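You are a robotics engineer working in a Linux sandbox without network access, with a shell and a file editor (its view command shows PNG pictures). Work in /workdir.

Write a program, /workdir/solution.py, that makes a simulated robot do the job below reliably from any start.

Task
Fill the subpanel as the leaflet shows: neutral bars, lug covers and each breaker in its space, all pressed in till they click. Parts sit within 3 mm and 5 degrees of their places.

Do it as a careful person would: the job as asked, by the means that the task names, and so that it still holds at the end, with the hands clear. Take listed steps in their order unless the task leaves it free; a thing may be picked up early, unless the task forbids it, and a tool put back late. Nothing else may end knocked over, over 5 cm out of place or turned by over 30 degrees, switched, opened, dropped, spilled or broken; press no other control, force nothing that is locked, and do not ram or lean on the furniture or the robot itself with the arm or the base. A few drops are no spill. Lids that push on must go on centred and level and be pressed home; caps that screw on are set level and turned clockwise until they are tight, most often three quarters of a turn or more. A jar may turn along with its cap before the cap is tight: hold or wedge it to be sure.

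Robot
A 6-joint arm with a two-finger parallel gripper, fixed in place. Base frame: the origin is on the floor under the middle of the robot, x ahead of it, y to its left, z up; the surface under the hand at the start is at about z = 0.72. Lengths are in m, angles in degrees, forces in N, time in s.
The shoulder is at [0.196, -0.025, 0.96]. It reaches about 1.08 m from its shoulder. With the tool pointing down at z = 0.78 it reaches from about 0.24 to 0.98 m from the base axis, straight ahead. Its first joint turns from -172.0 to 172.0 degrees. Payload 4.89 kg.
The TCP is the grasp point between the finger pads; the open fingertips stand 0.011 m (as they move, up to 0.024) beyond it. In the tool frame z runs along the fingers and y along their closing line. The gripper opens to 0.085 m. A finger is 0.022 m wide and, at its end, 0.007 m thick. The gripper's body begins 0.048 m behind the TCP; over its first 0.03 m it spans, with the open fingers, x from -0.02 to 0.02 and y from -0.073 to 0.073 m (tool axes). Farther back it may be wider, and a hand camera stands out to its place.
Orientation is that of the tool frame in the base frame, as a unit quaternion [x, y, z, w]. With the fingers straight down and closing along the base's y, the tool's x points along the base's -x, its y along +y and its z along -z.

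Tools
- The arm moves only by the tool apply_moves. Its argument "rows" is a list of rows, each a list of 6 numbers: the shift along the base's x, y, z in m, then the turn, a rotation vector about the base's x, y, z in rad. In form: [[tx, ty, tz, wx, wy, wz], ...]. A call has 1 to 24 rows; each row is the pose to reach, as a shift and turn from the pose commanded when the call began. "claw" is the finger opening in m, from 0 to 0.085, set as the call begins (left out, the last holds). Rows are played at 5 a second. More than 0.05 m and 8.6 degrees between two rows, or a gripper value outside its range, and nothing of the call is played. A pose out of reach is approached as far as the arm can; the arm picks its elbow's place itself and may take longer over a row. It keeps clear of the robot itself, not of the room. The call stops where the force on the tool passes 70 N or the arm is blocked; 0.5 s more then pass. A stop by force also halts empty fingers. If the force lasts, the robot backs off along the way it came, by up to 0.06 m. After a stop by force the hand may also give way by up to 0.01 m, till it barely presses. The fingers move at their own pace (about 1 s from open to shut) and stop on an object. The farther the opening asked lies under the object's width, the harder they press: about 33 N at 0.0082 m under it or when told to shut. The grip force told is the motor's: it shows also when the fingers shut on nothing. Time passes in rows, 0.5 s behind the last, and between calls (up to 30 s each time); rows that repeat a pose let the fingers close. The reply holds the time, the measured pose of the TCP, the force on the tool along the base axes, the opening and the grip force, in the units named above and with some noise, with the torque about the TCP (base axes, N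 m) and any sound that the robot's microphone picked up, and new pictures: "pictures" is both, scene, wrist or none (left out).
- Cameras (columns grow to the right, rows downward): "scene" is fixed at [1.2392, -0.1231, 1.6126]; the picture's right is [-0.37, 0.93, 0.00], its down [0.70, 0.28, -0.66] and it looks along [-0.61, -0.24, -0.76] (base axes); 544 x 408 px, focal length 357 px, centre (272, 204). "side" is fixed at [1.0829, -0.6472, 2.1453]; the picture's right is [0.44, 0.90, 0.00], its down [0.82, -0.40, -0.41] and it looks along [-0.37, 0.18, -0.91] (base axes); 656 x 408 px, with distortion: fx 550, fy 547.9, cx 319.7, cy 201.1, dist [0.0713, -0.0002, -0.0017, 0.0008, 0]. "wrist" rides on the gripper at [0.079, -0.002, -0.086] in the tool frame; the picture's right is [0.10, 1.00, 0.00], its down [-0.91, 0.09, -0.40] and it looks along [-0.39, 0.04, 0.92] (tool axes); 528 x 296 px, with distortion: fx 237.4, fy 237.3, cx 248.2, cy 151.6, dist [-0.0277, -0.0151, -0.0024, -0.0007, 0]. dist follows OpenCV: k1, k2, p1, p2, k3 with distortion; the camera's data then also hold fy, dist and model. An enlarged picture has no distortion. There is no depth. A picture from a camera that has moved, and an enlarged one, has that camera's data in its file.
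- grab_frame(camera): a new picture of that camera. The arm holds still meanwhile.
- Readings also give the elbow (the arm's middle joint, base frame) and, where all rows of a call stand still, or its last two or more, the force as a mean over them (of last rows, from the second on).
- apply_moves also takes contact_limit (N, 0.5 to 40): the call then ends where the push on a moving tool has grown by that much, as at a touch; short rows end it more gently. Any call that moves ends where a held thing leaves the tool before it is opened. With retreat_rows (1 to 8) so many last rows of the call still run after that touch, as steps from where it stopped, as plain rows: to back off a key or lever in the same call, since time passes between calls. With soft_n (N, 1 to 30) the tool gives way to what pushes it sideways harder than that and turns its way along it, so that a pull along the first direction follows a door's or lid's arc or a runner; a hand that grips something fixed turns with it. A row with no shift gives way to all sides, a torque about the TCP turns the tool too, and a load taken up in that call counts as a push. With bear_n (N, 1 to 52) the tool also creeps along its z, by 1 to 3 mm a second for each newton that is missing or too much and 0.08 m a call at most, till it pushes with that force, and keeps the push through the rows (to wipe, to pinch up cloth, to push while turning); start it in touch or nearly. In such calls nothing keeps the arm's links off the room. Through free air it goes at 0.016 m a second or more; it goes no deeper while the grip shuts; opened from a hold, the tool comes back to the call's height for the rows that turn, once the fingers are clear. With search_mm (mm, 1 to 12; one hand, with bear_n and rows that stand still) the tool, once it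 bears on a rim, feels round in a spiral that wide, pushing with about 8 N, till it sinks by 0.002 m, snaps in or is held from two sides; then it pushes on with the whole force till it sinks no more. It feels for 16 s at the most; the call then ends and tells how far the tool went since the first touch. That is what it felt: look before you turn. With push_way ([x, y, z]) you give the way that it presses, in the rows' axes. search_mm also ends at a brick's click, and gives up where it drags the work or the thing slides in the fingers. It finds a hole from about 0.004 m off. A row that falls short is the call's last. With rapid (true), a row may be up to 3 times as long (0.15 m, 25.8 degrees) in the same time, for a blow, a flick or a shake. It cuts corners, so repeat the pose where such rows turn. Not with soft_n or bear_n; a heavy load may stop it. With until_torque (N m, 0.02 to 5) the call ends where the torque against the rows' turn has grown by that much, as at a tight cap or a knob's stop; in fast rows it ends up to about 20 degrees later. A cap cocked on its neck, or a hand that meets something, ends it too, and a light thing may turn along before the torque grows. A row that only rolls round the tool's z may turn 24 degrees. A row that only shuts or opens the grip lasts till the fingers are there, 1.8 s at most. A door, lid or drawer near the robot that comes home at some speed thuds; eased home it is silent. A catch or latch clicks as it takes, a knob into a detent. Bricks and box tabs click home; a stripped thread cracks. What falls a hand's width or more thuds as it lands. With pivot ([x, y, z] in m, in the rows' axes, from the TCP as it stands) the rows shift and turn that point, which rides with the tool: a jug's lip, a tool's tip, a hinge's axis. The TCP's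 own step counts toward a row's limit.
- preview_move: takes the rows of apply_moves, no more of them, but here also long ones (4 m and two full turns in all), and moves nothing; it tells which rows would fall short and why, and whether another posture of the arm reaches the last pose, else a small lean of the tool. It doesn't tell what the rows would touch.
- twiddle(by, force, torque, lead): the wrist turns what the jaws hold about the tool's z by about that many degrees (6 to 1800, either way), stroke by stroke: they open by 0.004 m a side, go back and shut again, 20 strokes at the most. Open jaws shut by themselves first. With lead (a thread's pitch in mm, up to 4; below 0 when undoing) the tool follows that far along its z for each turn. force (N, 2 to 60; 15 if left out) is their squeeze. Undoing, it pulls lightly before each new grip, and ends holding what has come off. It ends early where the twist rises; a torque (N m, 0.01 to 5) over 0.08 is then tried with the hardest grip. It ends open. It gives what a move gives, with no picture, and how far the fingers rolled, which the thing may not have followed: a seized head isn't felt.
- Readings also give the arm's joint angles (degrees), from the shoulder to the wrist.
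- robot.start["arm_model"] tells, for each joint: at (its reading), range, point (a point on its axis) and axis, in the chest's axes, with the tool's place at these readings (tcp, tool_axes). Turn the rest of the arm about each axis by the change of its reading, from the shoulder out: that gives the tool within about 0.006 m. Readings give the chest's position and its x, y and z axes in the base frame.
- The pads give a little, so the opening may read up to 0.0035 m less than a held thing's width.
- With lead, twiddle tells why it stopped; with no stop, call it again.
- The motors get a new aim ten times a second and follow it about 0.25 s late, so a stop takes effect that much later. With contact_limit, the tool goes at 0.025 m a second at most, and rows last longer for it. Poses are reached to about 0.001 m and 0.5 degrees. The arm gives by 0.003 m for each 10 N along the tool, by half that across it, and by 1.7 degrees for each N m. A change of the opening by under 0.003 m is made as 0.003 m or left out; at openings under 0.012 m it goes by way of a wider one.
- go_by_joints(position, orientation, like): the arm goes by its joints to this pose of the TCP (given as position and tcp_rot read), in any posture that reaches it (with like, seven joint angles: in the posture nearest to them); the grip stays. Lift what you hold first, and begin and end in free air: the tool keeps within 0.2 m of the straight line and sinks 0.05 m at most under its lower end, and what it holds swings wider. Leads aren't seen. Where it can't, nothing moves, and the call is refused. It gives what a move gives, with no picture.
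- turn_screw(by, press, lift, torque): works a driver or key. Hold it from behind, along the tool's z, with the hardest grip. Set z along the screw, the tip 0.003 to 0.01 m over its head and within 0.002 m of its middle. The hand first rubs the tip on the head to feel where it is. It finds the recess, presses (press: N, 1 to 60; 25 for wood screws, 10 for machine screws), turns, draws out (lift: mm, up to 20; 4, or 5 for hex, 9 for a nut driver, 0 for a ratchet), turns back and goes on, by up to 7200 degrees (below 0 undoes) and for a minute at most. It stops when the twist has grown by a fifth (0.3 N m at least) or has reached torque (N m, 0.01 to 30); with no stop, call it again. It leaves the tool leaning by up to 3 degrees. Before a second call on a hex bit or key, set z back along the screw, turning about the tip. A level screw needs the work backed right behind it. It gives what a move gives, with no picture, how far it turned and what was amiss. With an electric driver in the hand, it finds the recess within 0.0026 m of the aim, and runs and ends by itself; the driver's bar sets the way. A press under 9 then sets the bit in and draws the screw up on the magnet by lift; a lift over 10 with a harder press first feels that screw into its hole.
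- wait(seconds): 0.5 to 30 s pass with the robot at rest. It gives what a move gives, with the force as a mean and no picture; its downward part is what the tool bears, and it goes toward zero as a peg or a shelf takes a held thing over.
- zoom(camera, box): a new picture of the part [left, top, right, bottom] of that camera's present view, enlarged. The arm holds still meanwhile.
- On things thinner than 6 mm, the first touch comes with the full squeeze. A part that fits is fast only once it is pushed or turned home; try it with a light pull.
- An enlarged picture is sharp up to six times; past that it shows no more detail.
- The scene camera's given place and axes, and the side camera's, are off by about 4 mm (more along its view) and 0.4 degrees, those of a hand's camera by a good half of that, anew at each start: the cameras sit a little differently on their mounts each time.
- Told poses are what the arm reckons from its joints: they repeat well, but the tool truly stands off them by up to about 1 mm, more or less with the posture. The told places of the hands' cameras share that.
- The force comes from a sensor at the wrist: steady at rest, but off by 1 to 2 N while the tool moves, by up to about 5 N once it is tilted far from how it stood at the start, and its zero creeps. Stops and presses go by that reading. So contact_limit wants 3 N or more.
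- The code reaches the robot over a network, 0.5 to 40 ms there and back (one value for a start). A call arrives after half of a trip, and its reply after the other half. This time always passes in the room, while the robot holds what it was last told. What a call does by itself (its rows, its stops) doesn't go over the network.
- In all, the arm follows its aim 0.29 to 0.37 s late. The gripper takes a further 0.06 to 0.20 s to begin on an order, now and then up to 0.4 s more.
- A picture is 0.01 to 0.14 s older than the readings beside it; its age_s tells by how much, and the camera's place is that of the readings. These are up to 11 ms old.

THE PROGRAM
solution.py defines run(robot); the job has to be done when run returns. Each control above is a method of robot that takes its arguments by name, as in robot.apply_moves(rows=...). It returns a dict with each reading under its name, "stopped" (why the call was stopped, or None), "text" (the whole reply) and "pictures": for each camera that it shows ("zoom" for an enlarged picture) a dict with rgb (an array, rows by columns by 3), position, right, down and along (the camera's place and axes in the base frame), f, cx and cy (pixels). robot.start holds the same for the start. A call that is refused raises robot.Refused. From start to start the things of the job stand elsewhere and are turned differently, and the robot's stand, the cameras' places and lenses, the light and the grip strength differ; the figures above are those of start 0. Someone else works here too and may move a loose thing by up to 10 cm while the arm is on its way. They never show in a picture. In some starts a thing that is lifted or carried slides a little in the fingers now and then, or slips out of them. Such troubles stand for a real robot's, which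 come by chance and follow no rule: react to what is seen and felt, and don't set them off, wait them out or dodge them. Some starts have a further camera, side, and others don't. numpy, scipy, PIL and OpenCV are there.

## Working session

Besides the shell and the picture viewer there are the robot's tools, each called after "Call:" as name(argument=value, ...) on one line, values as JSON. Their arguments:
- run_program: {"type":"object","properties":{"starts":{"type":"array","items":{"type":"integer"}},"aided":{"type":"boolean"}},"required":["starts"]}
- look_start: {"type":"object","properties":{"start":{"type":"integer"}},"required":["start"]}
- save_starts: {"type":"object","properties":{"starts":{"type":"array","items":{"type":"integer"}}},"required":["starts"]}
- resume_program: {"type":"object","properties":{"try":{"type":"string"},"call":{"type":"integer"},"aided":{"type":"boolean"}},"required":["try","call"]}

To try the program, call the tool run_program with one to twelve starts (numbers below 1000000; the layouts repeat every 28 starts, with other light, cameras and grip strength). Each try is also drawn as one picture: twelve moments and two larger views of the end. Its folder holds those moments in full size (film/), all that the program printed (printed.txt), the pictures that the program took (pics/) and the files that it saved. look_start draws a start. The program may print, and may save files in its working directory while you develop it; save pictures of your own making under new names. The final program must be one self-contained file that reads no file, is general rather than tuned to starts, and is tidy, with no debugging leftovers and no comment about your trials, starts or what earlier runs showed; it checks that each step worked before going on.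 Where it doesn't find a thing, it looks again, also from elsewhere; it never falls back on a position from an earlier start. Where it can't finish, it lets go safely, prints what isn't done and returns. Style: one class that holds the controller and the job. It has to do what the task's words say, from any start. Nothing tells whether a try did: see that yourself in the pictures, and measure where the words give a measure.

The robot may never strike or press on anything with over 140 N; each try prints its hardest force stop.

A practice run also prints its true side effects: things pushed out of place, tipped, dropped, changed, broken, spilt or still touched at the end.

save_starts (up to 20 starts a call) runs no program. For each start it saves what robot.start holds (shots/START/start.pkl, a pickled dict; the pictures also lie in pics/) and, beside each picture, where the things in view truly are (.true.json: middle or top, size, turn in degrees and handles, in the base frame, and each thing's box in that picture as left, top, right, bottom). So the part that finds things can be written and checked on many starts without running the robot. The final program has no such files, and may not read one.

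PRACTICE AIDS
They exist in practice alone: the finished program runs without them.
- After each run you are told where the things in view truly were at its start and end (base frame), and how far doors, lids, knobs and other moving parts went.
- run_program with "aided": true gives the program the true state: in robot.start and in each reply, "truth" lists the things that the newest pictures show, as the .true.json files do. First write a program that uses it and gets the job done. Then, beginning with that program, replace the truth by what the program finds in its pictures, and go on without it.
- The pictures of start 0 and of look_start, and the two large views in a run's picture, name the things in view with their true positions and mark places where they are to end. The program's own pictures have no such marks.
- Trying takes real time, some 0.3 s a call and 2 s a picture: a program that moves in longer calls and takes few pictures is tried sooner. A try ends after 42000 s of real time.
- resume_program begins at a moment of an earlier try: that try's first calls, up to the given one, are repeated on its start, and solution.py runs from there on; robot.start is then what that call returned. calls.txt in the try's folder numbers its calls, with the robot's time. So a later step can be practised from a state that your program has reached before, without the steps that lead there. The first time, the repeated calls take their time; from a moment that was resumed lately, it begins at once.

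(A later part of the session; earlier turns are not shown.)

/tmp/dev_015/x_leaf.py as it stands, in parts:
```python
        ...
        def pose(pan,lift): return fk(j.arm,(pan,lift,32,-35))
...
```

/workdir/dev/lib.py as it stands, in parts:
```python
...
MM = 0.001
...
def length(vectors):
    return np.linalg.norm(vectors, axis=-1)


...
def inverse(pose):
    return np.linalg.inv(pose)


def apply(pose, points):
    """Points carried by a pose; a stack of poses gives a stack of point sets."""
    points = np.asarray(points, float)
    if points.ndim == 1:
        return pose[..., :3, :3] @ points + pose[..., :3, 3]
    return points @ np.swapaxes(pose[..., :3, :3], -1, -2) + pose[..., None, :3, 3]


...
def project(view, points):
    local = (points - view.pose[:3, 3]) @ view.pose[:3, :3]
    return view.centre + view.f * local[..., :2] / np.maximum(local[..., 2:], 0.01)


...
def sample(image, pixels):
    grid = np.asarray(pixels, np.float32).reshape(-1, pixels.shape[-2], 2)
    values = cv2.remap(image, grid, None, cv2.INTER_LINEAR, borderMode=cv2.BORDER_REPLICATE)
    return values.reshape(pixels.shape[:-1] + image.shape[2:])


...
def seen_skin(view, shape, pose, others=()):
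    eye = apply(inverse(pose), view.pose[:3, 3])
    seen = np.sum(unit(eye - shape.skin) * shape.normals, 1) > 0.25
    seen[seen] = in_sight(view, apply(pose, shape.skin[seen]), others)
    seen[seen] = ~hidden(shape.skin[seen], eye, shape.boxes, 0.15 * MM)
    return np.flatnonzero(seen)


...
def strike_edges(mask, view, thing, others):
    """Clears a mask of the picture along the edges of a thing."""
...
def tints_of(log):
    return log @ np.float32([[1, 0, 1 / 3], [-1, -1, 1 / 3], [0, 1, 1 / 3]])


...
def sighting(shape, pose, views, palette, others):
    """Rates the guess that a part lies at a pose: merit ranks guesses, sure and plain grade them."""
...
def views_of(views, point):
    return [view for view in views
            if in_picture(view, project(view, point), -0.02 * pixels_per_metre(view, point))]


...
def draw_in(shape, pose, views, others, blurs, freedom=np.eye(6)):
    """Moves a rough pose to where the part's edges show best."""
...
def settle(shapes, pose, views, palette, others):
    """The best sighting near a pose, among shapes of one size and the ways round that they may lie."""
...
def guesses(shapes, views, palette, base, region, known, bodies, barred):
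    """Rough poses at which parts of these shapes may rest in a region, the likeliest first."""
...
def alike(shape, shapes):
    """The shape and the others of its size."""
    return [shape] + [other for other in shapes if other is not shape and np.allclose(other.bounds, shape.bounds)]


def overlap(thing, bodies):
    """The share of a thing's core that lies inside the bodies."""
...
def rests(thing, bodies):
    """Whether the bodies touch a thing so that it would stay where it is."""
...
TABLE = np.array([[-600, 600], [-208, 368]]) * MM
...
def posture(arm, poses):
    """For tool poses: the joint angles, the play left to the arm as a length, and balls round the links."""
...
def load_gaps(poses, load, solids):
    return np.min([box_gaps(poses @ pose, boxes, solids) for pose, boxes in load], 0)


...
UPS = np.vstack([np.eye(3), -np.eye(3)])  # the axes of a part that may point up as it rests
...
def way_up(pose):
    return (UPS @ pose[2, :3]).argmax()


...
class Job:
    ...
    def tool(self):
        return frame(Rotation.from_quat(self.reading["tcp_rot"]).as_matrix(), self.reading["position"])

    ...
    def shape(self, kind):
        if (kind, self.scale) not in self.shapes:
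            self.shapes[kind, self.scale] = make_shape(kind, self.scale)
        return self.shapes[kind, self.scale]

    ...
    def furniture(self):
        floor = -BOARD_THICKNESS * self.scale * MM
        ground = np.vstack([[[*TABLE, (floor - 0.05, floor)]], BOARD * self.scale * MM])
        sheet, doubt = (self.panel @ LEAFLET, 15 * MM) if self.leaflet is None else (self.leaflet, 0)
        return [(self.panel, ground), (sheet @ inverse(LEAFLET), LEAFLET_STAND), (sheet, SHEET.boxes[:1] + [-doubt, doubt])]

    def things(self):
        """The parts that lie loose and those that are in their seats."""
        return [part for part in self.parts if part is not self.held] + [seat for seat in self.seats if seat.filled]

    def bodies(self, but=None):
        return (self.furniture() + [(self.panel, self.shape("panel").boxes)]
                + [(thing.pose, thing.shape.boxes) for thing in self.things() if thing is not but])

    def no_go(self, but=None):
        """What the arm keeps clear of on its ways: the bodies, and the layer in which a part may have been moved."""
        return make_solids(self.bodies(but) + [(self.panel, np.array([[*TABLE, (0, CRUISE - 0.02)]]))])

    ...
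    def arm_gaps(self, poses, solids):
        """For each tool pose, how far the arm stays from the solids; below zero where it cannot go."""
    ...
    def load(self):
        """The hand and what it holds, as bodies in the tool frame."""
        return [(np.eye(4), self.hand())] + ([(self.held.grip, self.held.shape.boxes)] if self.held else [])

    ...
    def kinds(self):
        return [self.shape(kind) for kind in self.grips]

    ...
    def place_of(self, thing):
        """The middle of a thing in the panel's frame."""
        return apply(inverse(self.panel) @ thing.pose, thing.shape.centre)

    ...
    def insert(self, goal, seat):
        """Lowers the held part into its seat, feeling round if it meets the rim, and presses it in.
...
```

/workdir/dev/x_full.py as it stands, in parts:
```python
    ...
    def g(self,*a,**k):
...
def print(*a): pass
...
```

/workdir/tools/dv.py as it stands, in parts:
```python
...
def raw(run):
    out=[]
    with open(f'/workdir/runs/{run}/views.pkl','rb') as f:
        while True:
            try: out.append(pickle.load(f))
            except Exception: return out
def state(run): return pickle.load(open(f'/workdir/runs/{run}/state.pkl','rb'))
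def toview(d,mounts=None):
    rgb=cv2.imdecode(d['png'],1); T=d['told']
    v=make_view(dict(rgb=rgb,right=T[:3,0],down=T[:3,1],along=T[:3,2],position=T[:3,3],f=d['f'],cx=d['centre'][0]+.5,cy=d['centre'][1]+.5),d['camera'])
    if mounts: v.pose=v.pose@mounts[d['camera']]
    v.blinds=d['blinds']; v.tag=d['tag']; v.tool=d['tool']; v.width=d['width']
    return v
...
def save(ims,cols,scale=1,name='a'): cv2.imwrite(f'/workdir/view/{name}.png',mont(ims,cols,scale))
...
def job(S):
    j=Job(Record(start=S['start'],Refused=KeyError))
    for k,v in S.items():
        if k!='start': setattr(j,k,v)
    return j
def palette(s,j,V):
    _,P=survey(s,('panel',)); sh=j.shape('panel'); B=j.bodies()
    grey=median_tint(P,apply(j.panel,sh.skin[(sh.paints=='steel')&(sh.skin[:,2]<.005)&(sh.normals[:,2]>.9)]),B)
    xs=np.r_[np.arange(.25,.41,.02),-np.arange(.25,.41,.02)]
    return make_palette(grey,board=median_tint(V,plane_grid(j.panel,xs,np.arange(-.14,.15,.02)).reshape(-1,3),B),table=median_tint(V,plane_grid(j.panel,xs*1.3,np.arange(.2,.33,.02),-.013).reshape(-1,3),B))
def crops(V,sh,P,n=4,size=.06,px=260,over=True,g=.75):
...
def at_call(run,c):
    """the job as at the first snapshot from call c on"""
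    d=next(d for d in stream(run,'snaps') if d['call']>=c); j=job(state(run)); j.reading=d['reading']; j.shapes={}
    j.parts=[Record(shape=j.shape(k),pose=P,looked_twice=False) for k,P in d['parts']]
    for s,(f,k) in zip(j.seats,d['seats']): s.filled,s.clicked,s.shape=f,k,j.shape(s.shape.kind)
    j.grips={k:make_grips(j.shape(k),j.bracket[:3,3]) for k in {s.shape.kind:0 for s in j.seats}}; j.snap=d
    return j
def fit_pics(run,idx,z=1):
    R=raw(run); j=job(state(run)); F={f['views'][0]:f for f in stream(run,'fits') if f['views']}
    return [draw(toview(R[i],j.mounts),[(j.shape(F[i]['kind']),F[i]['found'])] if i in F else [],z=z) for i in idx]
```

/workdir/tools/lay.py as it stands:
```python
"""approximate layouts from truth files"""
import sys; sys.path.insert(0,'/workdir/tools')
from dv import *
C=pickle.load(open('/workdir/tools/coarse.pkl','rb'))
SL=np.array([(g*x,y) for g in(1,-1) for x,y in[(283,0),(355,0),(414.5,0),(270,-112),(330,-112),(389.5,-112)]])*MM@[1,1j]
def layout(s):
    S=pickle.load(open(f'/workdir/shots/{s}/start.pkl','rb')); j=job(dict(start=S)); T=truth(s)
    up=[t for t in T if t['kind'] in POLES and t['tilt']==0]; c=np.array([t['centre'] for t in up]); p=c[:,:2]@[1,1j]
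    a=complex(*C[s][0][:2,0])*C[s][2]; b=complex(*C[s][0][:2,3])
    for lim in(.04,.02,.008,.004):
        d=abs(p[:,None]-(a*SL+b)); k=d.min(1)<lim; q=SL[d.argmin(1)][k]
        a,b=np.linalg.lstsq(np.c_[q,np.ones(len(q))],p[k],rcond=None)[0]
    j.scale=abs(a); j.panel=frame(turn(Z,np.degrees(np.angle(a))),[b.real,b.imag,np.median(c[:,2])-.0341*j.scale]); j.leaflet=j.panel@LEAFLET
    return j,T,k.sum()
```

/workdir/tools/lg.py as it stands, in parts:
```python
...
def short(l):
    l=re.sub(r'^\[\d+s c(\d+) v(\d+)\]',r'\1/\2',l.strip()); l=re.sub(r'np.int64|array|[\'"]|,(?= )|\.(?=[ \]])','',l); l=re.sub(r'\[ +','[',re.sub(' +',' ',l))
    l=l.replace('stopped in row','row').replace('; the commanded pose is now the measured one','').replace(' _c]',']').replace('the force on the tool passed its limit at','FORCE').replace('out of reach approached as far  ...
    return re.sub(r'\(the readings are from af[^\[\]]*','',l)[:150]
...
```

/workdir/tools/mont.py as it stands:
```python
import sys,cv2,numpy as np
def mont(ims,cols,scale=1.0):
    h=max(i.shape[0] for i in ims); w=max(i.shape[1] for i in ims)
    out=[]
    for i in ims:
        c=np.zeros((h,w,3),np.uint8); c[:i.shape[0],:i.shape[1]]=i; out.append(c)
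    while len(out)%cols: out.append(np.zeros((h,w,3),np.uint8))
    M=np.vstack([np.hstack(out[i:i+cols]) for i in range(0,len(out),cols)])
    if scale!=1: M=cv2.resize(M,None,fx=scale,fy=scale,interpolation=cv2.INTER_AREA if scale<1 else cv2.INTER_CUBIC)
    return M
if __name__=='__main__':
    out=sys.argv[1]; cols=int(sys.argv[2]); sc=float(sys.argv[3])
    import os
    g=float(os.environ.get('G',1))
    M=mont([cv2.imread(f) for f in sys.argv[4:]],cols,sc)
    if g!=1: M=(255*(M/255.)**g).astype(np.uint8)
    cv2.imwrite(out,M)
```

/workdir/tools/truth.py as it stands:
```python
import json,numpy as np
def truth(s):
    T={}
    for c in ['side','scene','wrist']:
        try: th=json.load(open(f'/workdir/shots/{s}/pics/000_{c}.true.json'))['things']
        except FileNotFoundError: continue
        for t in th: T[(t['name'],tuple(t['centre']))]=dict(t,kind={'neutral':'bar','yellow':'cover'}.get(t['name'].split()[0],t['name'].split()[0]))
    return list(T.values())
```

Call:
run_program(starts=[2,6,23], aided=true)

```text
start 2: the program ran to its end; ended at 3282 s after 1853 calls; force stops 1, the hardest at 71 N; side effects: none; picture: runs/017_start2/film.png
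truly, at the start (base frame, m): neutral bar middle [0.185, -0.674, 0.74], turned 3.0 degrees; neutral bar middle [0.619, -0.291, 0.74], turned -64.0 degrees; yellow lug cover middle [0.078, -0.764, 0.746], turned 168.0 degrees; yellow lug cover middle [0.673, -0.176, 0.746], turned 9.0 degrees; orange double breaker middle [0.236, -0.735, 0.768], turned -141.0 degrees; red breaker middle [0.731, -0.339, 0.768], turned -141.0 degrees; red breaker middle [0.18, -0.78, 0.768], turned -141.0 degrees; white breaker middle [0.191, -0.951, 0.747], turned -128.0 degrees; blue breaker middle [0.828, -0.404, 0.768], turned 39.0 degrees; blue breaker middle [0.138, -0.824, 0.768], turned -142.0 degrees; red breaker middle [0.269, -0.851, 0.768], turned -141.0 degrees; blue breaker middle [0.777, -0.301, 0.768], turned 39.0 degrees; white breaker middle [0.315, -0.814, 0.768], turned -141.0 degrees; red breaker middle [0.734, -0.478, 0.768], turned 39.0 degrees; blue breaker middle [0.781, -0.441, 0.768], turned -141.0 degrees; green double breaker middle [0.675, -0.383, 0.768], turned -141.0 degrees
truly, at the end (base frame, m): neutral bar middle [0.443, -0.688, 0.787], turned -141.0 degrees; neutral bar middle [0.582, -0.576, 0.787], turned -141.0 degrees; yellow lug cover middle [0.292, -0.579, 0.786], turned -142.0 degrees; yellow lug cover middle [0.35, -0.533, 0.786], turned -51.0 degrees; orange double breaker middle [0.337, -0.655, 0.79], turned 39.0 degrees; red breaker middle [0.465, -0.553, 0.79], turned 38.0 degrees; red breaker middle [0.367, -0.631, 0.79], turned 39.0 degrees; white breaker middle [0.504, -0.521, 0.79], turned 39.0 degrees; blue breaker middle [0.485, -0.537, 0.79], turned 39.0 degrees; blue breaker middle [0.426, -0.584, 0.79], turned 39.0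 degrees; red breaker middle [0.524, -0.505, 0.79], turned 39.0 degrees; blue breaker middle [0.544, -0.489, 0.79], turned 39.0 degrees; white breaker middle [0.406, -0.6, 0.79], turned 38.0 degrees; red breaker middle [0.386, -0.616, 0.79], turned 39.0 degrees; blue breaker middle [0.446, -0.568, 0.79], turned 39.0 degrees; green double breaker middle [0.574, -0.466, 0.79], turned 39.0 degrees
16 clicked

start 6: the program ran to its end; ended at 1441 s after 836 calls; force stops 0; side effects: none; picture: runs/017_start6/film.png
truly, at the start (base frame, m): neutral bar middle [0.227, -0.663, 0.744], turned 6.0 degrees; neutral bar middle [0.656, -0.208, 0.744], turned -5.0 degrees; yellow lug cover middle [0.157, -0.723, 0.746], turned 69.0 degrees; yellow lug cover middle [0.591, -0.191, 0.746], turned -41.0 degrees; orange double breaker middle [0.712, -0.302, 0.769], turned 47.0 degrees; red breaker middle [0.422, -0.778, 0.769], turned -133.0 degrees; red breaker middle [0.76, -0.25, 0.769], turned -133.0 degrees; white breaker middle [0.28, -0.905, 0.743], turned -133.0 degrees; blue breaker middle [0.284, -0.764, 0.769], turned 47.0 degrees; blue breaker middle [0.184, -0.792, 0.747], turned -153.0 degrees; red breaker middle [0.824, -0.343, 0.769], turned -133.0 degrees; blue breaker middle [0.784, -0.387, 0.769], turned -133.0 degrees; white breaker middle [0.865, -0.3, 0.769], turned -133.0 degrees; red breaker middle [0.702, -0.108, 0.747], turned 170.0 degrees; blue breaker middle [0.382, -0.821, 0.769], turned 47.0 degrees; green double breaker middle [0.332, -0.712, 0.769], turned 47.0 degrees
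truly, at the end (base frame, m): neutral bar middle [0.528, -0.634, 0.787], turned 47.0 degrees; neutral bar middle [0.649, -0.504, 0.787], turned -133.0 degrees; yellow lug cover middle [0.364, -0.55, 0.786], turned 137.0 degrees; yellow lug cover middle [0.414, -0.496, 0.786], turned -43.0 degrees; orange double breaker middle [0.419, -0.618, 0.79], turned 47.0 degrees; red breaker middle [0.445, -0.59, 0.79], turned 47.0 degrees; red breaker middle [0.53, -0.498, 0.79], turned 47.0 degrees; white breaker middle [0.564, -0.462, 0.791], turned 47.0 degrees; blue breaker middle [0.496, -0.535, 0.79], turned 47.0 degrees; blue breaker middle [0.598, -0.425, 0.79], turned 47.0 degrees; red breaker middle [0.462, -0.572, 0.79], turned 47.0 degrees; blue breaker middle [0.513, -0.517, 0.79], turned 47.0 degrees; white breaker middle [0.479, -0.554, 0.79], turned 47.0 degrees; red breaker middle [0.581, -0.444, 0.791], turned 47.0 degrees; blue breaker middle [0.547, -0.48, 0.791], turned 47.0 degrees; green double breaker middle [0.624, -0.397, 0.791], turned 47.0 degrees
16 clicked

start 23: the program ran to its end; ended at 66 s after 7 calls; force stops 0; side effects: none; picture: runs/017_start23/film.png
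truly, at the start (base frame, m): neutral bar middle [0.045, -0.634, 0.743], turned -153.0 degrees; neutral bar middle [0.518, -0.269, 0.743], turned -42.0 degrees; yellow lug cover middle [0.063, -0.842, 0.734], turned 30.0 degrees; yellow lug cover middle [0.557, -0.152, 0.736], turned -96.0 degrees; orange double breaker middle [0.582, -0.361, 0.77], turned -140.0 degrees; red breaker middle [0.254, -0.779, 0.77], turned -140.0 degrees; red breaker middle [0.125, -0.751, 0.77], turned -140.0 degrees; white breaker middle [0.168, -0.853, 0.77], turned -140.0 degrees; blue breaker middle [0.685, -0.412, 0.77], turned 40.0 degrees; blue breaker middle [0.022, -0.786, 0.746], turned -140.0 degrees; red breaker middle [0.634, -0.317, 0.77], turned 40.0 degrees; blue breaker middle [0.641, -0.449, 0.77], turned -140.0 degrees; white breaker middle [0.728, -0.376, 0.77], turned -141.0 degrees; red breaker middle [0.538, -0.194, 0.749], turned 134.0 degrees; blue breaker middle [0.211, -0.816, 0.77], turned -140.0 degrees; green double breaker middle [0.176, -0.707, 0.77], turned -140.0 degrees
truly, at the end (base frame, m): neutral bar middle [0.045, -0.634, 0.743], turned -153.0 degrees; neutral bar middle [0.518, -0.269, 0.743], turned -42.0 degrees; yellow lug cover middle [0.063, -0.842, 0.734], turned 30.0 degrees; yellow lug cover middle [0.557, -0.152, 0.736], turned -96.0 degrees; orange double breaker middle [0.582, -0.361, 0.77], turned -140.0 degrees; red breaker middle [0.254, -0.779, 0.77], turned -140.0 degrees; red breaker middle [0.125, -0.751, 0.77], turned -140.0 degrees; white breaker middle [0.168, -0.853, 0.77], turned -140.0 degrees; blue breaker middle [0.685, -0.412, 0.77], turned 40.0 degrees; blue breaker middle [0.022, -0.786, 0.746], turned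 -140.0 degrees; red breaker middle [0.634, -0.317, 0.77], turned 40.0 degrees; blue breaker middle [0.641, -0.449, 0.77], turned -140.0 degrees; white breaker middle [0.728, -0.376, 0.77], turned -141.0 degrees; red breaker middle [0.538, -0.194, 0.749], turned 134.0 degrees; blue breaker middle [0.211, -0.816, 0.77], turned -140.0 degrees; green double breaker middle [0.176, -0.707, 0.77], turned -140.0 degrees
0 clicked
```

```bash
cd /workdir; python3 tools/lg.py 017_start2 017_start6 017_start23; cat runs/017_start23/log.txt | head
```

```text
017_start2 {131/85 survey 15/16} {149/96 search 15/16} {165/108 search 15/16} {179/118 search 15/16} {248/167 search 16/16} ba^1@-28,7L45w18>^3@-27,24L47 ba^3@-28,24L75w12g14>SL14 ba^4@29,10L15w18+12>^3@42,24L76 ba^3@43,25L45w12 {313/182 ERR row 8: SLIP [<lambda> pick slide] [437 273 126]} {338/197 search 15/15} ba^3@42,25L45w12>^2@42,26L52 {349/200 ERR held so the part cannot be put there [<lambda> set_down opening_for] [438 259 113]} {350/200 PUT AWAY} {380/217 search 15/15} ba^2@41,29L30w12>SL30 {388/219 ERR row 10: SLIP; the commanded pose is now the measured on [<lambda> insert carry travel] [283 138 134]} {403/229 search 14/15} {492/281 survey 13/15} {504/289 search 13/15} {516/297 search 13/15} {530/307 search 13/15} {617/365 search 14/15} {780/478 survey 13/15} {880/543 search 14/15} {901/556 search 15/15} co^2@-42,7L15w27+12>SL17 co^2@40,16L15w27>SL15..... bl^2@32,-11w44 {1116/599 ERR row 6: SLIP [<lambda> pick slide] [327 -112 115]} {1147/619 search 8/8}.. bl^2@38,-11w44g11>S DRAGwhite@-45,-14 by [-8 70]L30 {1246/638 ERR the fingertips did not meet the part [<lambda> drag] [-425 -102 46]} {1259/646 search 5/5} DRAGwhite@-45,-14 by [-8 70]L30 wh^0@-46,-7L15w76+9g18 wh^0@-47,-4L26w76+9g6>^0@-48,11L42 wh^0@-51,13L30w76+9>^2@-51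,5L60. re^2@-32,-11L15w25>^2@-51,6L14 re^2@-51,6w44 {1424/707 search 4/4} re^3@-55,8L60w76+9g8 {1425/707 ERR there is no clear way [<lambda> pick approach travel] [-550 75 119]} re^3@-55,8L60w76+9g8 {1427/707 ERR there is no clear way [<lambda> pick approach travel] [-550 76 134]} re^3@-55,8L45w76+9g7 {1432/708 ! [the upper arm leant on something up to 16 N] [0.1 2.5 2.8]} {1432/708 ERR the arm touched something [<lambda> pick slide] [-557 94 9]} {1433/708 ! [the upper arm leant on something up to 6 N] [0.1 2.4 1.7]} {1456/721 search 4/4} re^3@-51,5L73w44g12 {1457/721 ERR there is no clear way [<lambda> pick approach travel] [-504 48 119]} re^3@-51,5L73w44g12 re^3@-51,5L73w44g12 re^3@-51,5L13w44g18>^3@-46,23L13 re^3@-50,23L45w76+9g11>^2@-51,20L45... ba^5@31,19L45w12>^3@43,25L48 ba^3@43,24L60w12>SL29 {1647/771 search 1/1} ba^1@32,7L30w18>^3@37,25L59 {1682/788 search 1/1} ba^1@28,22L45w18>^3@37,25L46 DRAG bar@27,18 by [69 -11]L15 {1798/860 surve {'v]searchpartsofba^@,ba': 6, 'v]ERRstoppedinrow:theh': 8, 'v]searchpartsofwh^@,': 8, 'v]searchpartsof': 12, 'v]searchpartsofba^@,': 4, 'v]searchpartsofba^@,wh': 5, 'v]ERRthereisnoclearway': 5}
017_start6 {137/82 survey 16/16}.. co^2@-40,12L15w27+12>SL15 co^2@27,16L15w27>SL16 {210/102 ERR row 4: SLIP [<lambda> insert carry travel] [235 150 132]} {243/119 search 13/13} co^3@27,19L30w27>^3@47,24L30 co^3@47,25L30w27>^2@41,25L61 co^2@41,25L15w27>SL16. re^2@-26,-11w43g15>S..... bl^2@-32,-11L15w25>^2@-44,24L13. bl^0@-43,5w75+10>^0@-47,24L4 DRAGwhite@-45,-9 by [6 160]L30 {561/197 search 3/4} {638/246 survey 4/4} DRAGwhite@-46,-9 by [6 160]L30 {665/258 search 4/4} wh^0@-47,7L38w75+10g15>^2@-37,24L62 wh^2@-37,24w43g18>S re^0@41,13L45w75+10>^2@46,24L48. bl^0@-49,22L30w75+10g19>^2@-41,25L60.. {836/299 END 1135.6969938278198 t 1441.5} 
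017_start23 {4/4 ERR there is no place to look from [measure_panel face] [-335 196 279]} {5/4 ERR there is no place to look from [measure_panel face] [-334 196 294]} {6/4 ERR there is no place to look from [measure_panel face] [-334 196 309]} {7/4 LEFT [everything: g failed]} {7/4 END 27.755122423171997 t 65.7} 
[33s c4 v4] ERR there is no place to look from ['measure_panel', 'face'] [-335.  196.  279.]
[59s c5 v4] ERR there is no place to look from ['measure_panel', 'face'] [-334.  196.  294.]
[84s c6 v4] ERR there is no place to look from ['measure_panel', 'face'] [-334.  196.  309.]
[92s c7 v4] LEFT ['everything: g failed']
[92s c7 v4] END 27.755122423171997 t 65.7
```

View /workdir/runs/017_start2/film.png

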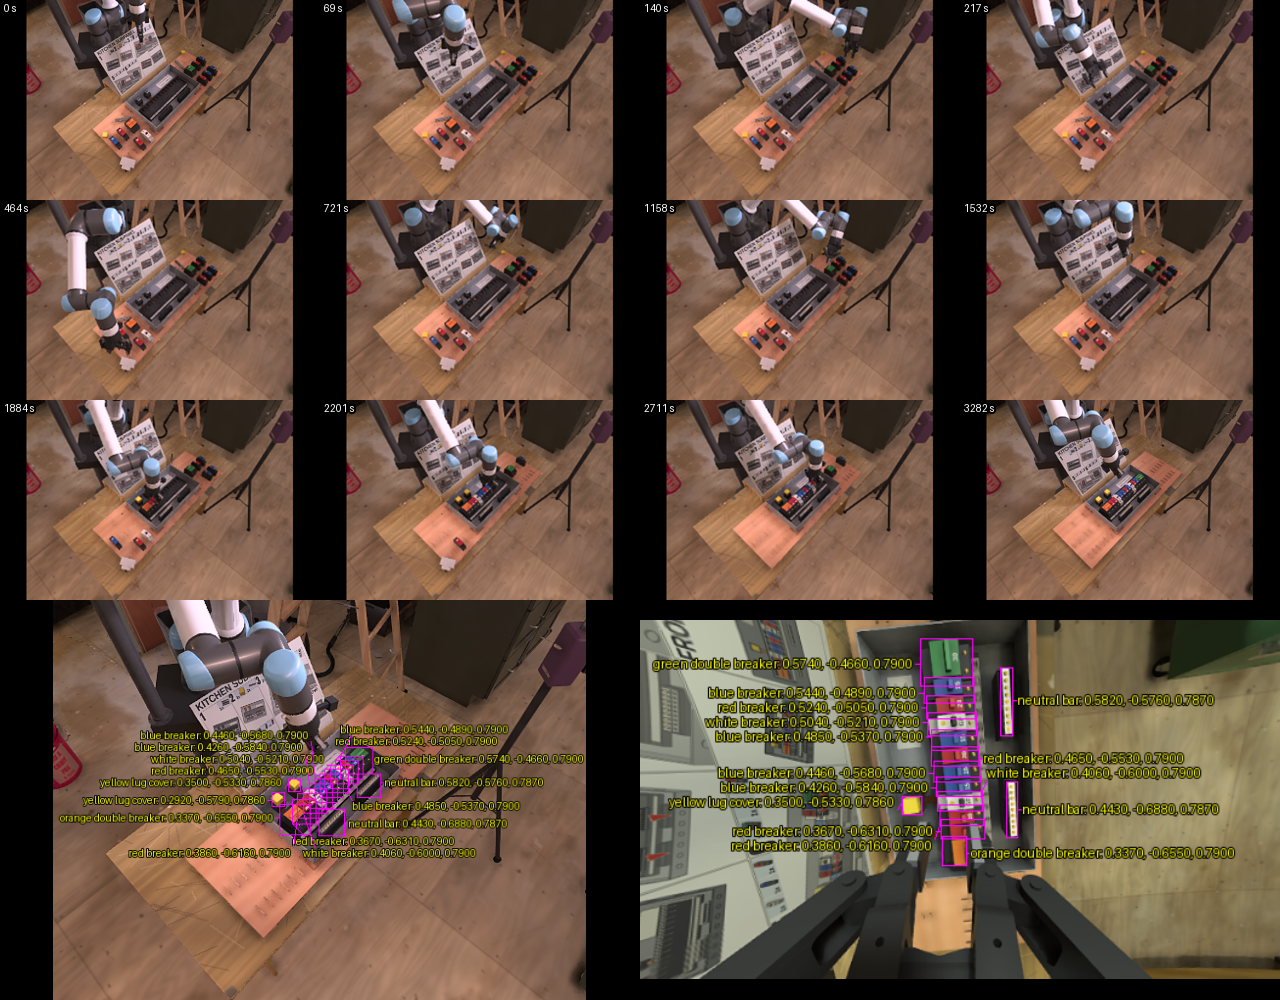

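```bash
cd /workdir && grep -nE "left the tool|PICK|DOWN|DRAG|fit measure_grip|PUT|FORCE|passed its" runs/017_start2/log.txt | grep -v "ERR" | python3 -c "
import sys,re; sys.path.insert(0,'tools')
from lg import short
L=[short(l.split(':',1)[1]) for l in sys.stdin]
idx=sorted({k for i,l in enumerate(L) if 'SLIP' in l or 'FORCE' in l for k in range(i-2,i+1)})
for i in idx: print(L[i][:125])
"; python3 tools/lg.py 017_start2 338 350
```

```text
302/181 fit measure_grip bar sup 0.86 n154 (0.1 0.1 0.1|0.0 0.0 -0.0) w17.9 true [-2.4 -0.9 0.3]
306/181 PICK bar up 3 [430 257 35] lean 45 w12+20 gap 20
313/182 ! [row 8: SLIP] [1.6 -0.1 -0.4]
380/217 PICK bar up 2 [412 295 -7] lean 30 w12+20 gap 30
387/219 fit measure_grip bar sup 0.75 n89 (-0.6 -0.1 -1.6|-0.3 0.1 -0.6) w12.1 true [0.1 0.9 2.4]
388/219 ! [heard: thud row 10: SLIP] [-1.5 0.9 -0.3]
1092/598 fit measure_grip blue sup 0.79 n135 (-0.4 -0.2 -1.1|0.0 -0.5 0.0) w43.7 true [0.8 -0.7 1.7]
1109/598 PICK blue up 2 [328 -112 33] lean 0 w44+20 gap 30
1116/599 ! [row 6: SLIP] [-0.7 1.7 0.9]
1157/622 fit measure_grip blue sup 0.72 n138 (0.4 -0.3 0.7|-0.0 0.3 0.1) w44.1 true [0.5 -0.6 1.4]
1162/625 fit measure_grip blue sup 0.68 n134 (-0.2 0.1 -0.2|0.0 -0.1 -0.1) w44.1 true [0.2 -0.6 1.2]
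1177/625 ! [row 3: FORCE 71 N ] [1.3 -0.3 3.1]
1259/646 DRAG white [-451 -141 13] by [-8 70] lean 30 gap 22
1289/662 PICK white up 0 [-467 -74 7] lean 15 w76+9 gap 18
1295/663 ! [row 10: SLIP] [0.0 1.1 0.9]
1391/691 fit measure_grip red sup 0.75 n118 (-0.1 -0.4 0.2|0.3 0.0 -0.0) w24.6 true [-1.1 -0.6 2.5]
1395/691 PICK red up 2 [-515 67 18] lean 0 w44+20 gap 30
1401/692 ! [row 6: SLIP] [-0.9 1.6 0.5]
1617/756 PICK bar up 3 [430 247 35] lean 60 w12+20 gap 25
1625/758 fit measure_grip bar sup 0.65 n123 (3.4 0.1 -3.3|-0.2 -0.6 0.4) w12.1 true [-4.7 0.5 1.4]
1626/758 ! [heard: thud row 20: SLIP] [-1.7 3.4 1.4]
1654/773 fit measure_grip bar sup 0.89 n97 (0.2 -0.2 -0.2|0.0 -0.0 -0.5) w17.9 true [-0.2 1.3 0.6]
1654/773 DOWN up 3 [376 256 35] lean 59 gap 30
1656/773 ! [heard: thud row 7: SLIP] [-1.5 -0.4 -2.1]
1689/790 fit measure_grip bar sup 0.81 n178 (-0.1 -0.5 -0.4|-0.0 0.0 0.9) w17.9 true [-0.7 1.5 0.4]
1689/790 DOWN up 3 [374 255 35] lean 46 gap 30
1690/790 ! [row 18: SLIP] [-1.8 0.5 -1.6]
338/197 inspect 15 parts of 15 wh^0@-45,-14 ba^3@42,25
338/197 search 15 parts of 15 wh^0@-45,-14 ba^3@42,25
338/197 PICK bar up 3 [429 257 35] lean 45 w12+20 gap 30
341/198 fit approach bar sup 0.48 n86 (-0.0 -0.1 0.0|-0.8 -0.0 -0.0) w32.0 true [-0.8 -1.2 0.8]
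345/199 fit measure_grip bar sup 0.84 n85 (-2.5 0.2 -5.4|0.4 7.1 -0.4) w12.1 true [0.5 -0.8 5.7]
345/199 DOWN up 2 [425 262 -15] lean 52 gap 30
349/200 fit measure_grip bar sup 0.82 n78 (-0.1 -0.1 -4.6|-0.9 4.5 0.6) w12.1 true [0.3 -0.3 11.1]
349/200 ERR held so the part cannot be put there [<lambda> set_down opening_for] [438 259 113]
350/200 PUT AWAY
```

```bash
cd /workdir && python3 - <<'E'
import sys; sys.path.insert(0,'/workdir/tools')
from lay import *
for s in range(28):
    j,T,k=layout(s); j.leaflet=None
    a,play,_,_=posture(j.arm,j.tool[None]); g=j.arm_gaps(j.tool[None],j.no_go())
    if g[0]<.03: print(s,a.round(),(play*1000).round(),(g*1000).round(),(load_gaps(j.tool[None],j.load(),j.no_go())*1000).round())
E
```

```text
0 [[-100.    9.   93.  102.   90. -100.]] [-2.] [-2.] [30.]
6 [[-86.  11.  96. 107.  90. -86.]] [24.] [24.] [30.]
16 [[-95.  17.  85. 102.  90. -95.]] [10.] [10.] [30.]
18 [[-113.   42.   49.   91.   90. -113.]] [14.] [14.] [30.]
19 [[-103.    4.  100.  104.   90. -103.]] [8.] [8.] [30.]
20 [[-104.    1.  104.  105.   90. -104.]] [12.] [12.] [30.]
22 [[-92.   9. 103. 112.  90. -92.]] [13.] [13.] [30.]
23 [[-109.   15.   92.  107.   90. -109.]] [-25.] [-25.] [30.]
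```

```bash
cd /workdir && python3 - <<'E'
import sys; sys.path.insert(0,'/workdir/tools')
from dv import *
save(fit_pics('017_start2',[198,199,757,218,772,789]),2,1.2)
E
```

```text
(no output)
```

View /workdir/view/a.png

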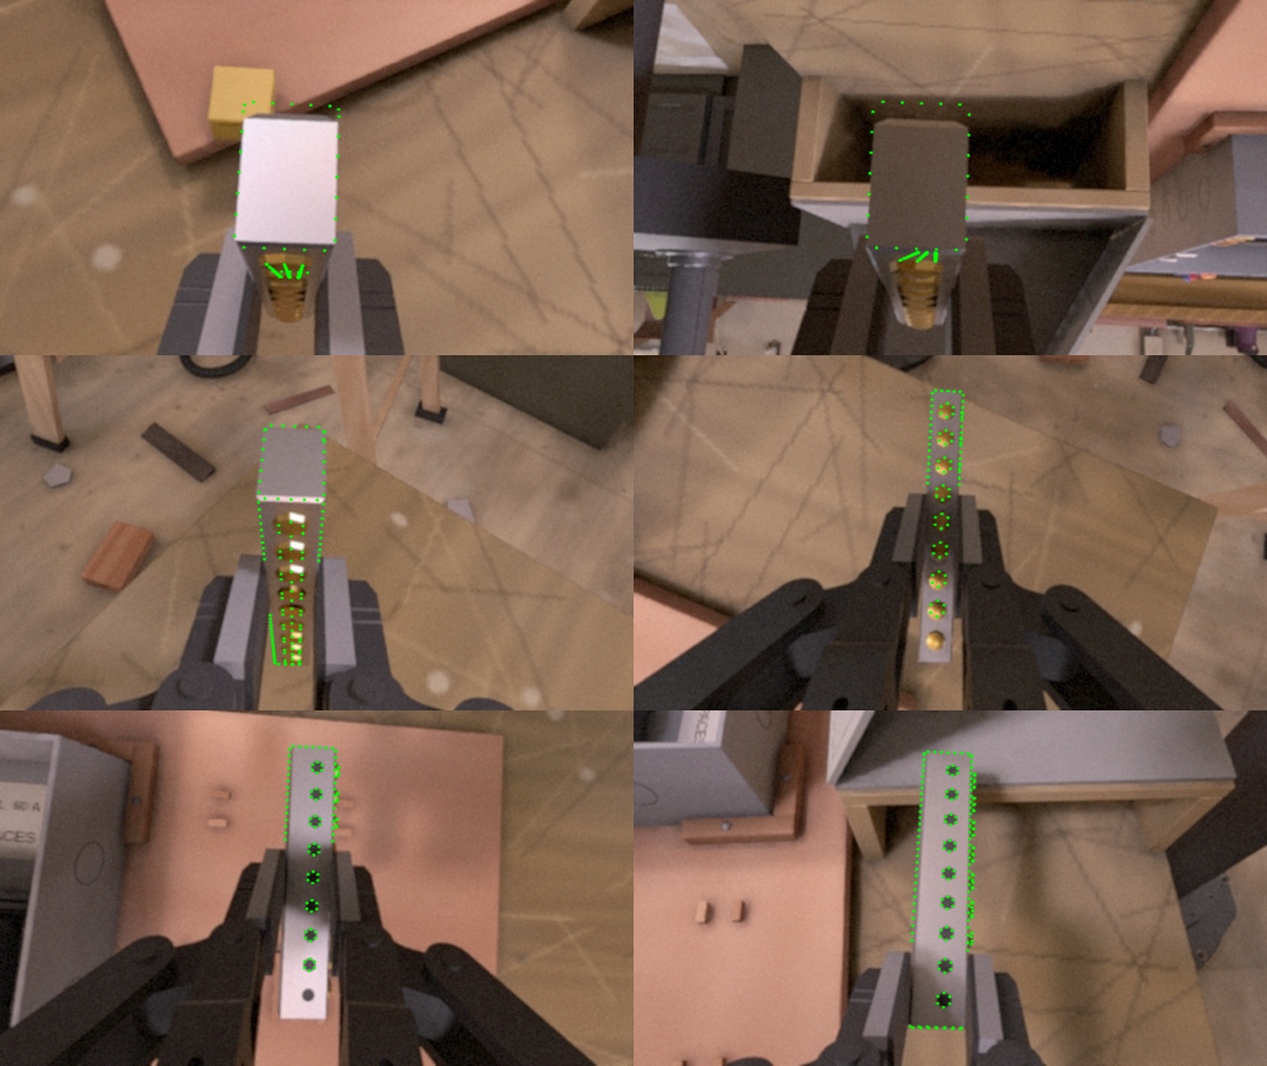

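```bash
cd /workdir && python3 tools/lg.py 017_start2 1238 1300 | cut -c1-120; python3 tools/lg.py 017_start6 530 562 | cut -c1-120;  python3 tools/lg.py 017_start6 638 670 | cut -c1-120; sed -n '540,548p' runs/017_start6/calls.txt | cut -c1-200
```

```text
1238/637 at (-1.1 -0.3 0.6|0.1 0.4 0.1) F [1 2 26] snap
1239/637 at (-1.1 -0.4 0.6|0.1 0.3 0.1) F [1 1 2] snap
1241/637 -> clicked True
1241/637 DRAG white [-451 -141 12] by [-8 70] lean 30 gap 22
1245/638 fit approach white sup 0.69 n155 (-0.0 -0.2 0.3|0.1 -0.0 -0.0) w0.0 true [1.5 -0.8 -0.6]
1246/638 ERR the fingertips did not meet the part [<lambda> drag] [-425 -102 46]
1259/646 search 5 parts of 5 ba^5@31,19 wh^0@-45,-14
1259/646 DRAG white [-451 -141 13] by [-8 70] lean 30 gap 22
1263/647 fit approach white sup 0.75 n176 (0.0 0.3 -2.3|-0.1 0.0 0.0) w0.0 true [0.7 -2.1 2 ]
1289/662 inspect 5 parts of 5 ba^5@31,19 wh^0@-46,-7
1289/662 search 5 parts of 5 ba^5@31,19 wh^0@-46,-7
1289/662 PICK white up 0 [-467 -74 7] lean 15 w76+9 gap 18
1292/663 fit approach white sup 0.67 n144 (0.1 0.2 0.2|0.1 -0.0 -0.0) w85.0 true [0.2 -0.8 -0.2]
1295/663 ! [row 10: SLIP] [0.0 1.1 0.9]
1295/663 ERR row 10: SLIP; the commanded pose is now the measured on [<lambda> pick slide] [-445 -47 117]
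532/184 fit measure_grip blue sup 0.84 n111 (-2.1 -0.1 2.0|-0.1 3.6 -0.0) w74.9 true [1.4 1.1 -1.8]
532/184 DOWN up 0 [-476 249 -3] lean 4 gap 30
534/185 fit measure_grip blue sup 0.83 n111 (-0.3 -0.4 -0.3|-0.0 -0.2 -0.0) w74.9 true [2.6 0.6 -1.2]
538/185 DRAG white [-456 -93 9] by [6 160] lean 30 gap 24
541/186 fit approach white sup 0.40 n181 (3.7 -0.5 9.0|4.1 0.8 -1.6) w0.0 true [-1.4 -5.4 2.3]
549/189 inspect 3 parts of 4 re^0@41,13 bl^0@-49,22
561/197 search 3 parts of 4 re^0@41,13 bl^0@-49,22
638/246 inspect 4 parts of 4 re^0@41,13 bl^0@-49,22 wh^0@-46,-9
638/246 survey 4 parts of 4 re^0@41,13 bl^0@-49,22 wh^0@-46,-9
638/246 DRAG white [-467 -94 6] by [6 160] lean 30 gap 24
642/247 fit approach white sup 0.78 n186 (0.0 0.1 0.0|0.1 0.0 -0.0) w0.0 true [-0 0.1 1.2]
665/258 inspect 4 parts of 4 re^0@41,13 bl^0@-49,22 wh^0@-47,7
665/258 search 4 parts of 4 re^0@41,13 bl^0@-49,22 wh^0@-47,7
665/258 PICK white up 0 [-476 76 5] lean 38 w75+10 gap 15
669/259 fit approach white sup 0.74 n195 (0.0 0.1 0.3|0.0 0.0 -0.0) w84.8 true [-0.3 -0.2 0.9]
540 923.3 s apply_moves
541 923.3 s zoom
542 928.4 s apply_moves
543 930.0 s apply_moves
544 930.0 s zoom
545 934.9 s apply_moves
546 934.9 s zoom
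547 939.9 s apply_moves
548 942.8 s apply_moves
```

```bash
cd /workdir && cat > tools/t_miss.py <<'E'
"""t_miss.py run v0 v1 call x y [barred]: why is the part near x,y (mm) not found?"""
import sys; sys.path.insert(0,'/workdir/tools')
from dv import *
def load(run,v0,v1,call):
    j=at_call(run,call); R=raw(run); V=[toview(d,j.mounts) for d in R[v0:v1]]
    fixed = [Record(shape=j.shape("panel"), pose=j.panel)] + [seat for seat in j.seats if seat.filled]
    for view, thing in itertools.product(V, fixed): strike_edges(view.fresh, view, thing, j.furniture()[1:])
    return j,V
def desc(j,f): return '%s^%d t%.0f %s y%.0f'%(f.shape.kind,way_up(f.pose),np.degrees(np.arccos(min(1,(UPS@f.pose[2,:3]).max()))),(j.place_of(f)*1000).round(),np.degrees(np.arctan2(*(inverse(j.panel)@f.pose)[[1,0],1])))+(' sup%.2f paint%.2f n%d'%(f.support,f.paint,f.count) if hasattr(f,'support') else ' m%.2f'%f.merit)
def miss(j,V,xy,half=.14,barred=[]):
    xy=np.array(xy)*MM; j.parts=[p for p in j.parts if length(j.place_of(p)[:2]-xy)>.02]; B=j.bodies()
    region=np.clip(xy[:,None]+np.array([-1,1])*half,TABLE[:,:1],TABLE[:,1:]); out=[]
    for g in guesses(j.kinds(),V,j.palette,j.panel,region,j.things(),B,barred):
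        if length(j.place_of(g)[:2]-xy)<.04:
            near=views_of(V,apply(g.pose,g.shape.centre))
            first=sighting(g.shape,draw_in(g.shape,g.pose,near,B,(3,1.5)),near,j.palette,B)
            f=settle(alike(g.shape,j.kinds()),first.pose,near,j.palette,B); out.append(f)
            print(desc(j,g),'| %.2f |'%first.support,desc(j,f),'ov%.2f'%overlap(f,B),rests(f,B))
            if len(out)>5: break
    return out
if __name__=='__main__':
    a=sys.argv; j,V=load(a[1],*map(int,a[2:5])); miss(j,V,(float(a[5]),float(a[6])))
E
python3 tools/t_miss.py 017_start6 189 197 561 -467 -94; python3 - <<'E'
import sys; sys.path.insert(0,'/workdir/tools')
from dv import *
R=raw('017_start2')[:90]; j=job(state('017_start2'))
print([(k,len(list(g))) for k,g in itertools.groupby(R,lambda d:(d['tag'],bool(apply(inverse(j.panel),d['tool'][:3,3])[0]>0)))])
E
```

```text
white^3 t0 [-471.  -94.   -2.] y-117 m0.62 | 0.65 | white^0 t15 [-467.  -94.    7.] y66 sup0.70 paint0.14 n955 ov0.00 True
bar^5 t0 [-441.  -97.   11.] y153 m0.48 | 0.20 | bar^5 t32 [-437. -109.   30.] y156 sup0.21 paint0.44 n1028 ov0.00 False
bar^5 t14 [-467.  -83.   11.] y-27 m0.41 | 0.20 | bar^5 t0 [-467.  -83.   10.] y-24 sup0.23 paint0.77 n936 ov0.00 False
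white^3 t0 [-447. -106.    3.] y63 m0.39 | 0.36 | white^0 t20 [-446. -104.   14.] y-114 sup0.42 paint0.00 n1160 ov0.00 True
bar^5 t14 [-449. -119.    1.] y162 m0.39 | 0.19 | bar^3 t44 [-439. -117.   30.] y153 sup0.24 paint0.43 n1068 ov0.04 False
bar^5 t0 [-480. -109.   -4.] y-27 m0.28 | 0.21 | bar^4 t16 [-473. -104.   10.] y11 sup0.24 paint0.79 n1258 ov0.00 False
[(('', True), 4), (('measure_panel', True), 3), (('measure_panel', False), 2), (('measure_panel', True), 2), (('measure_panel', False), 4), (('measure_panel', True), 2), (('measure_panel', False), 2), (('measure_leaflet', False), 2), (('measure_leaflet', True), 2), (('read_leaflet', True), 1), (('survey', True), 24), (('inspect', True), 6), (('survey', False), 24), (('inspect', False), 3), (('survey', False), 2), (('survey', True), 2), (('search', False), 5)]
```

```bash
cd /workdir && cat > /tmp/t4.py <<'E'
import sys; sys.path.insert(0,'/workdir/tools')
from t_miss import *
ims=[]
for a,xy in((('017_start6',189,197,561),(-467,-94)),(('017_start2',54,78,131),(-451,-141))):
    j,V=load(*a); F=miss(j,V,xy); f=max(F,key=lambda f:f.support)
    print('grey',j.grey,'board',j.palette['board'][0]-j.grey,'table',j.palette['table'][0]-j.grey)
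    for v in views_of(V,apply(f.pose,f.shape.centre))[:4]:
        c=seen_skin(v,f.shape,f.pose); c=c[f.shape.normals[c]@f.pose[2,:3]>.6]
        if len(c): print('  ',np.median(tints_of(sample(v.log,project(v,apply(f.pose,f.shape.skin[c])))),0)-j.grey)
    ims+=crops(V,f.shape,f.pose,4,.09,over=False,g=1)
save(ims,4)
E
python3 /tmp/t4.py | grep -v ^bar
```

```text
white^3 t0 [-471.  -94.   -2.] y-117 m0.62 | 0.65 | white^0 t15 [-467.  -94.    7.] y66 sup0.70 paint0.14 n955 ov0.00 True
white^3 t0 [-447. -106.    3.] y63 m0.39 | 0.36 | white^0 t20 [-446. -104.   14.] y-114 sup0.42 paint0.00 n1160 ov0.00 True
grey [ 0.08 -0.    4.57] board [ 0.23 -0.35  0.49] table [ 0.12 -0.27  0.49]
   [ 0.03 -0.08  0.58]
   [ 0.03 -0.08  0.55]
   [ 0.03 -0.08  0.57]
   [ 0.03 -0.08  0.67]
white^3 t14 [-453. -140.   13.] y-63 m0.70 | 0.69 | white^0 t0 [-451. -140.   13.] y118 sup0.65 paint0.18 n866 ov0.00 True
white^3 t0 [-426. -130.   13.] y117 m0.45 | 0.45 | white^3 t0 [-428. -128.   12.] y118 sup0.45 paint0.00 n972 ov0.00 True
grey [0.1  0.04 4.58] board [ 0.28 -0.21  0.68] table [ 0.16 -0.29  0.47]
   [ 0.07 -0.04  0.73]
   [ 0.07 -0.04  0.77]
   [ 0.07 -0.04  0.72]
   [ 0.07 -0.04  0.75]
```

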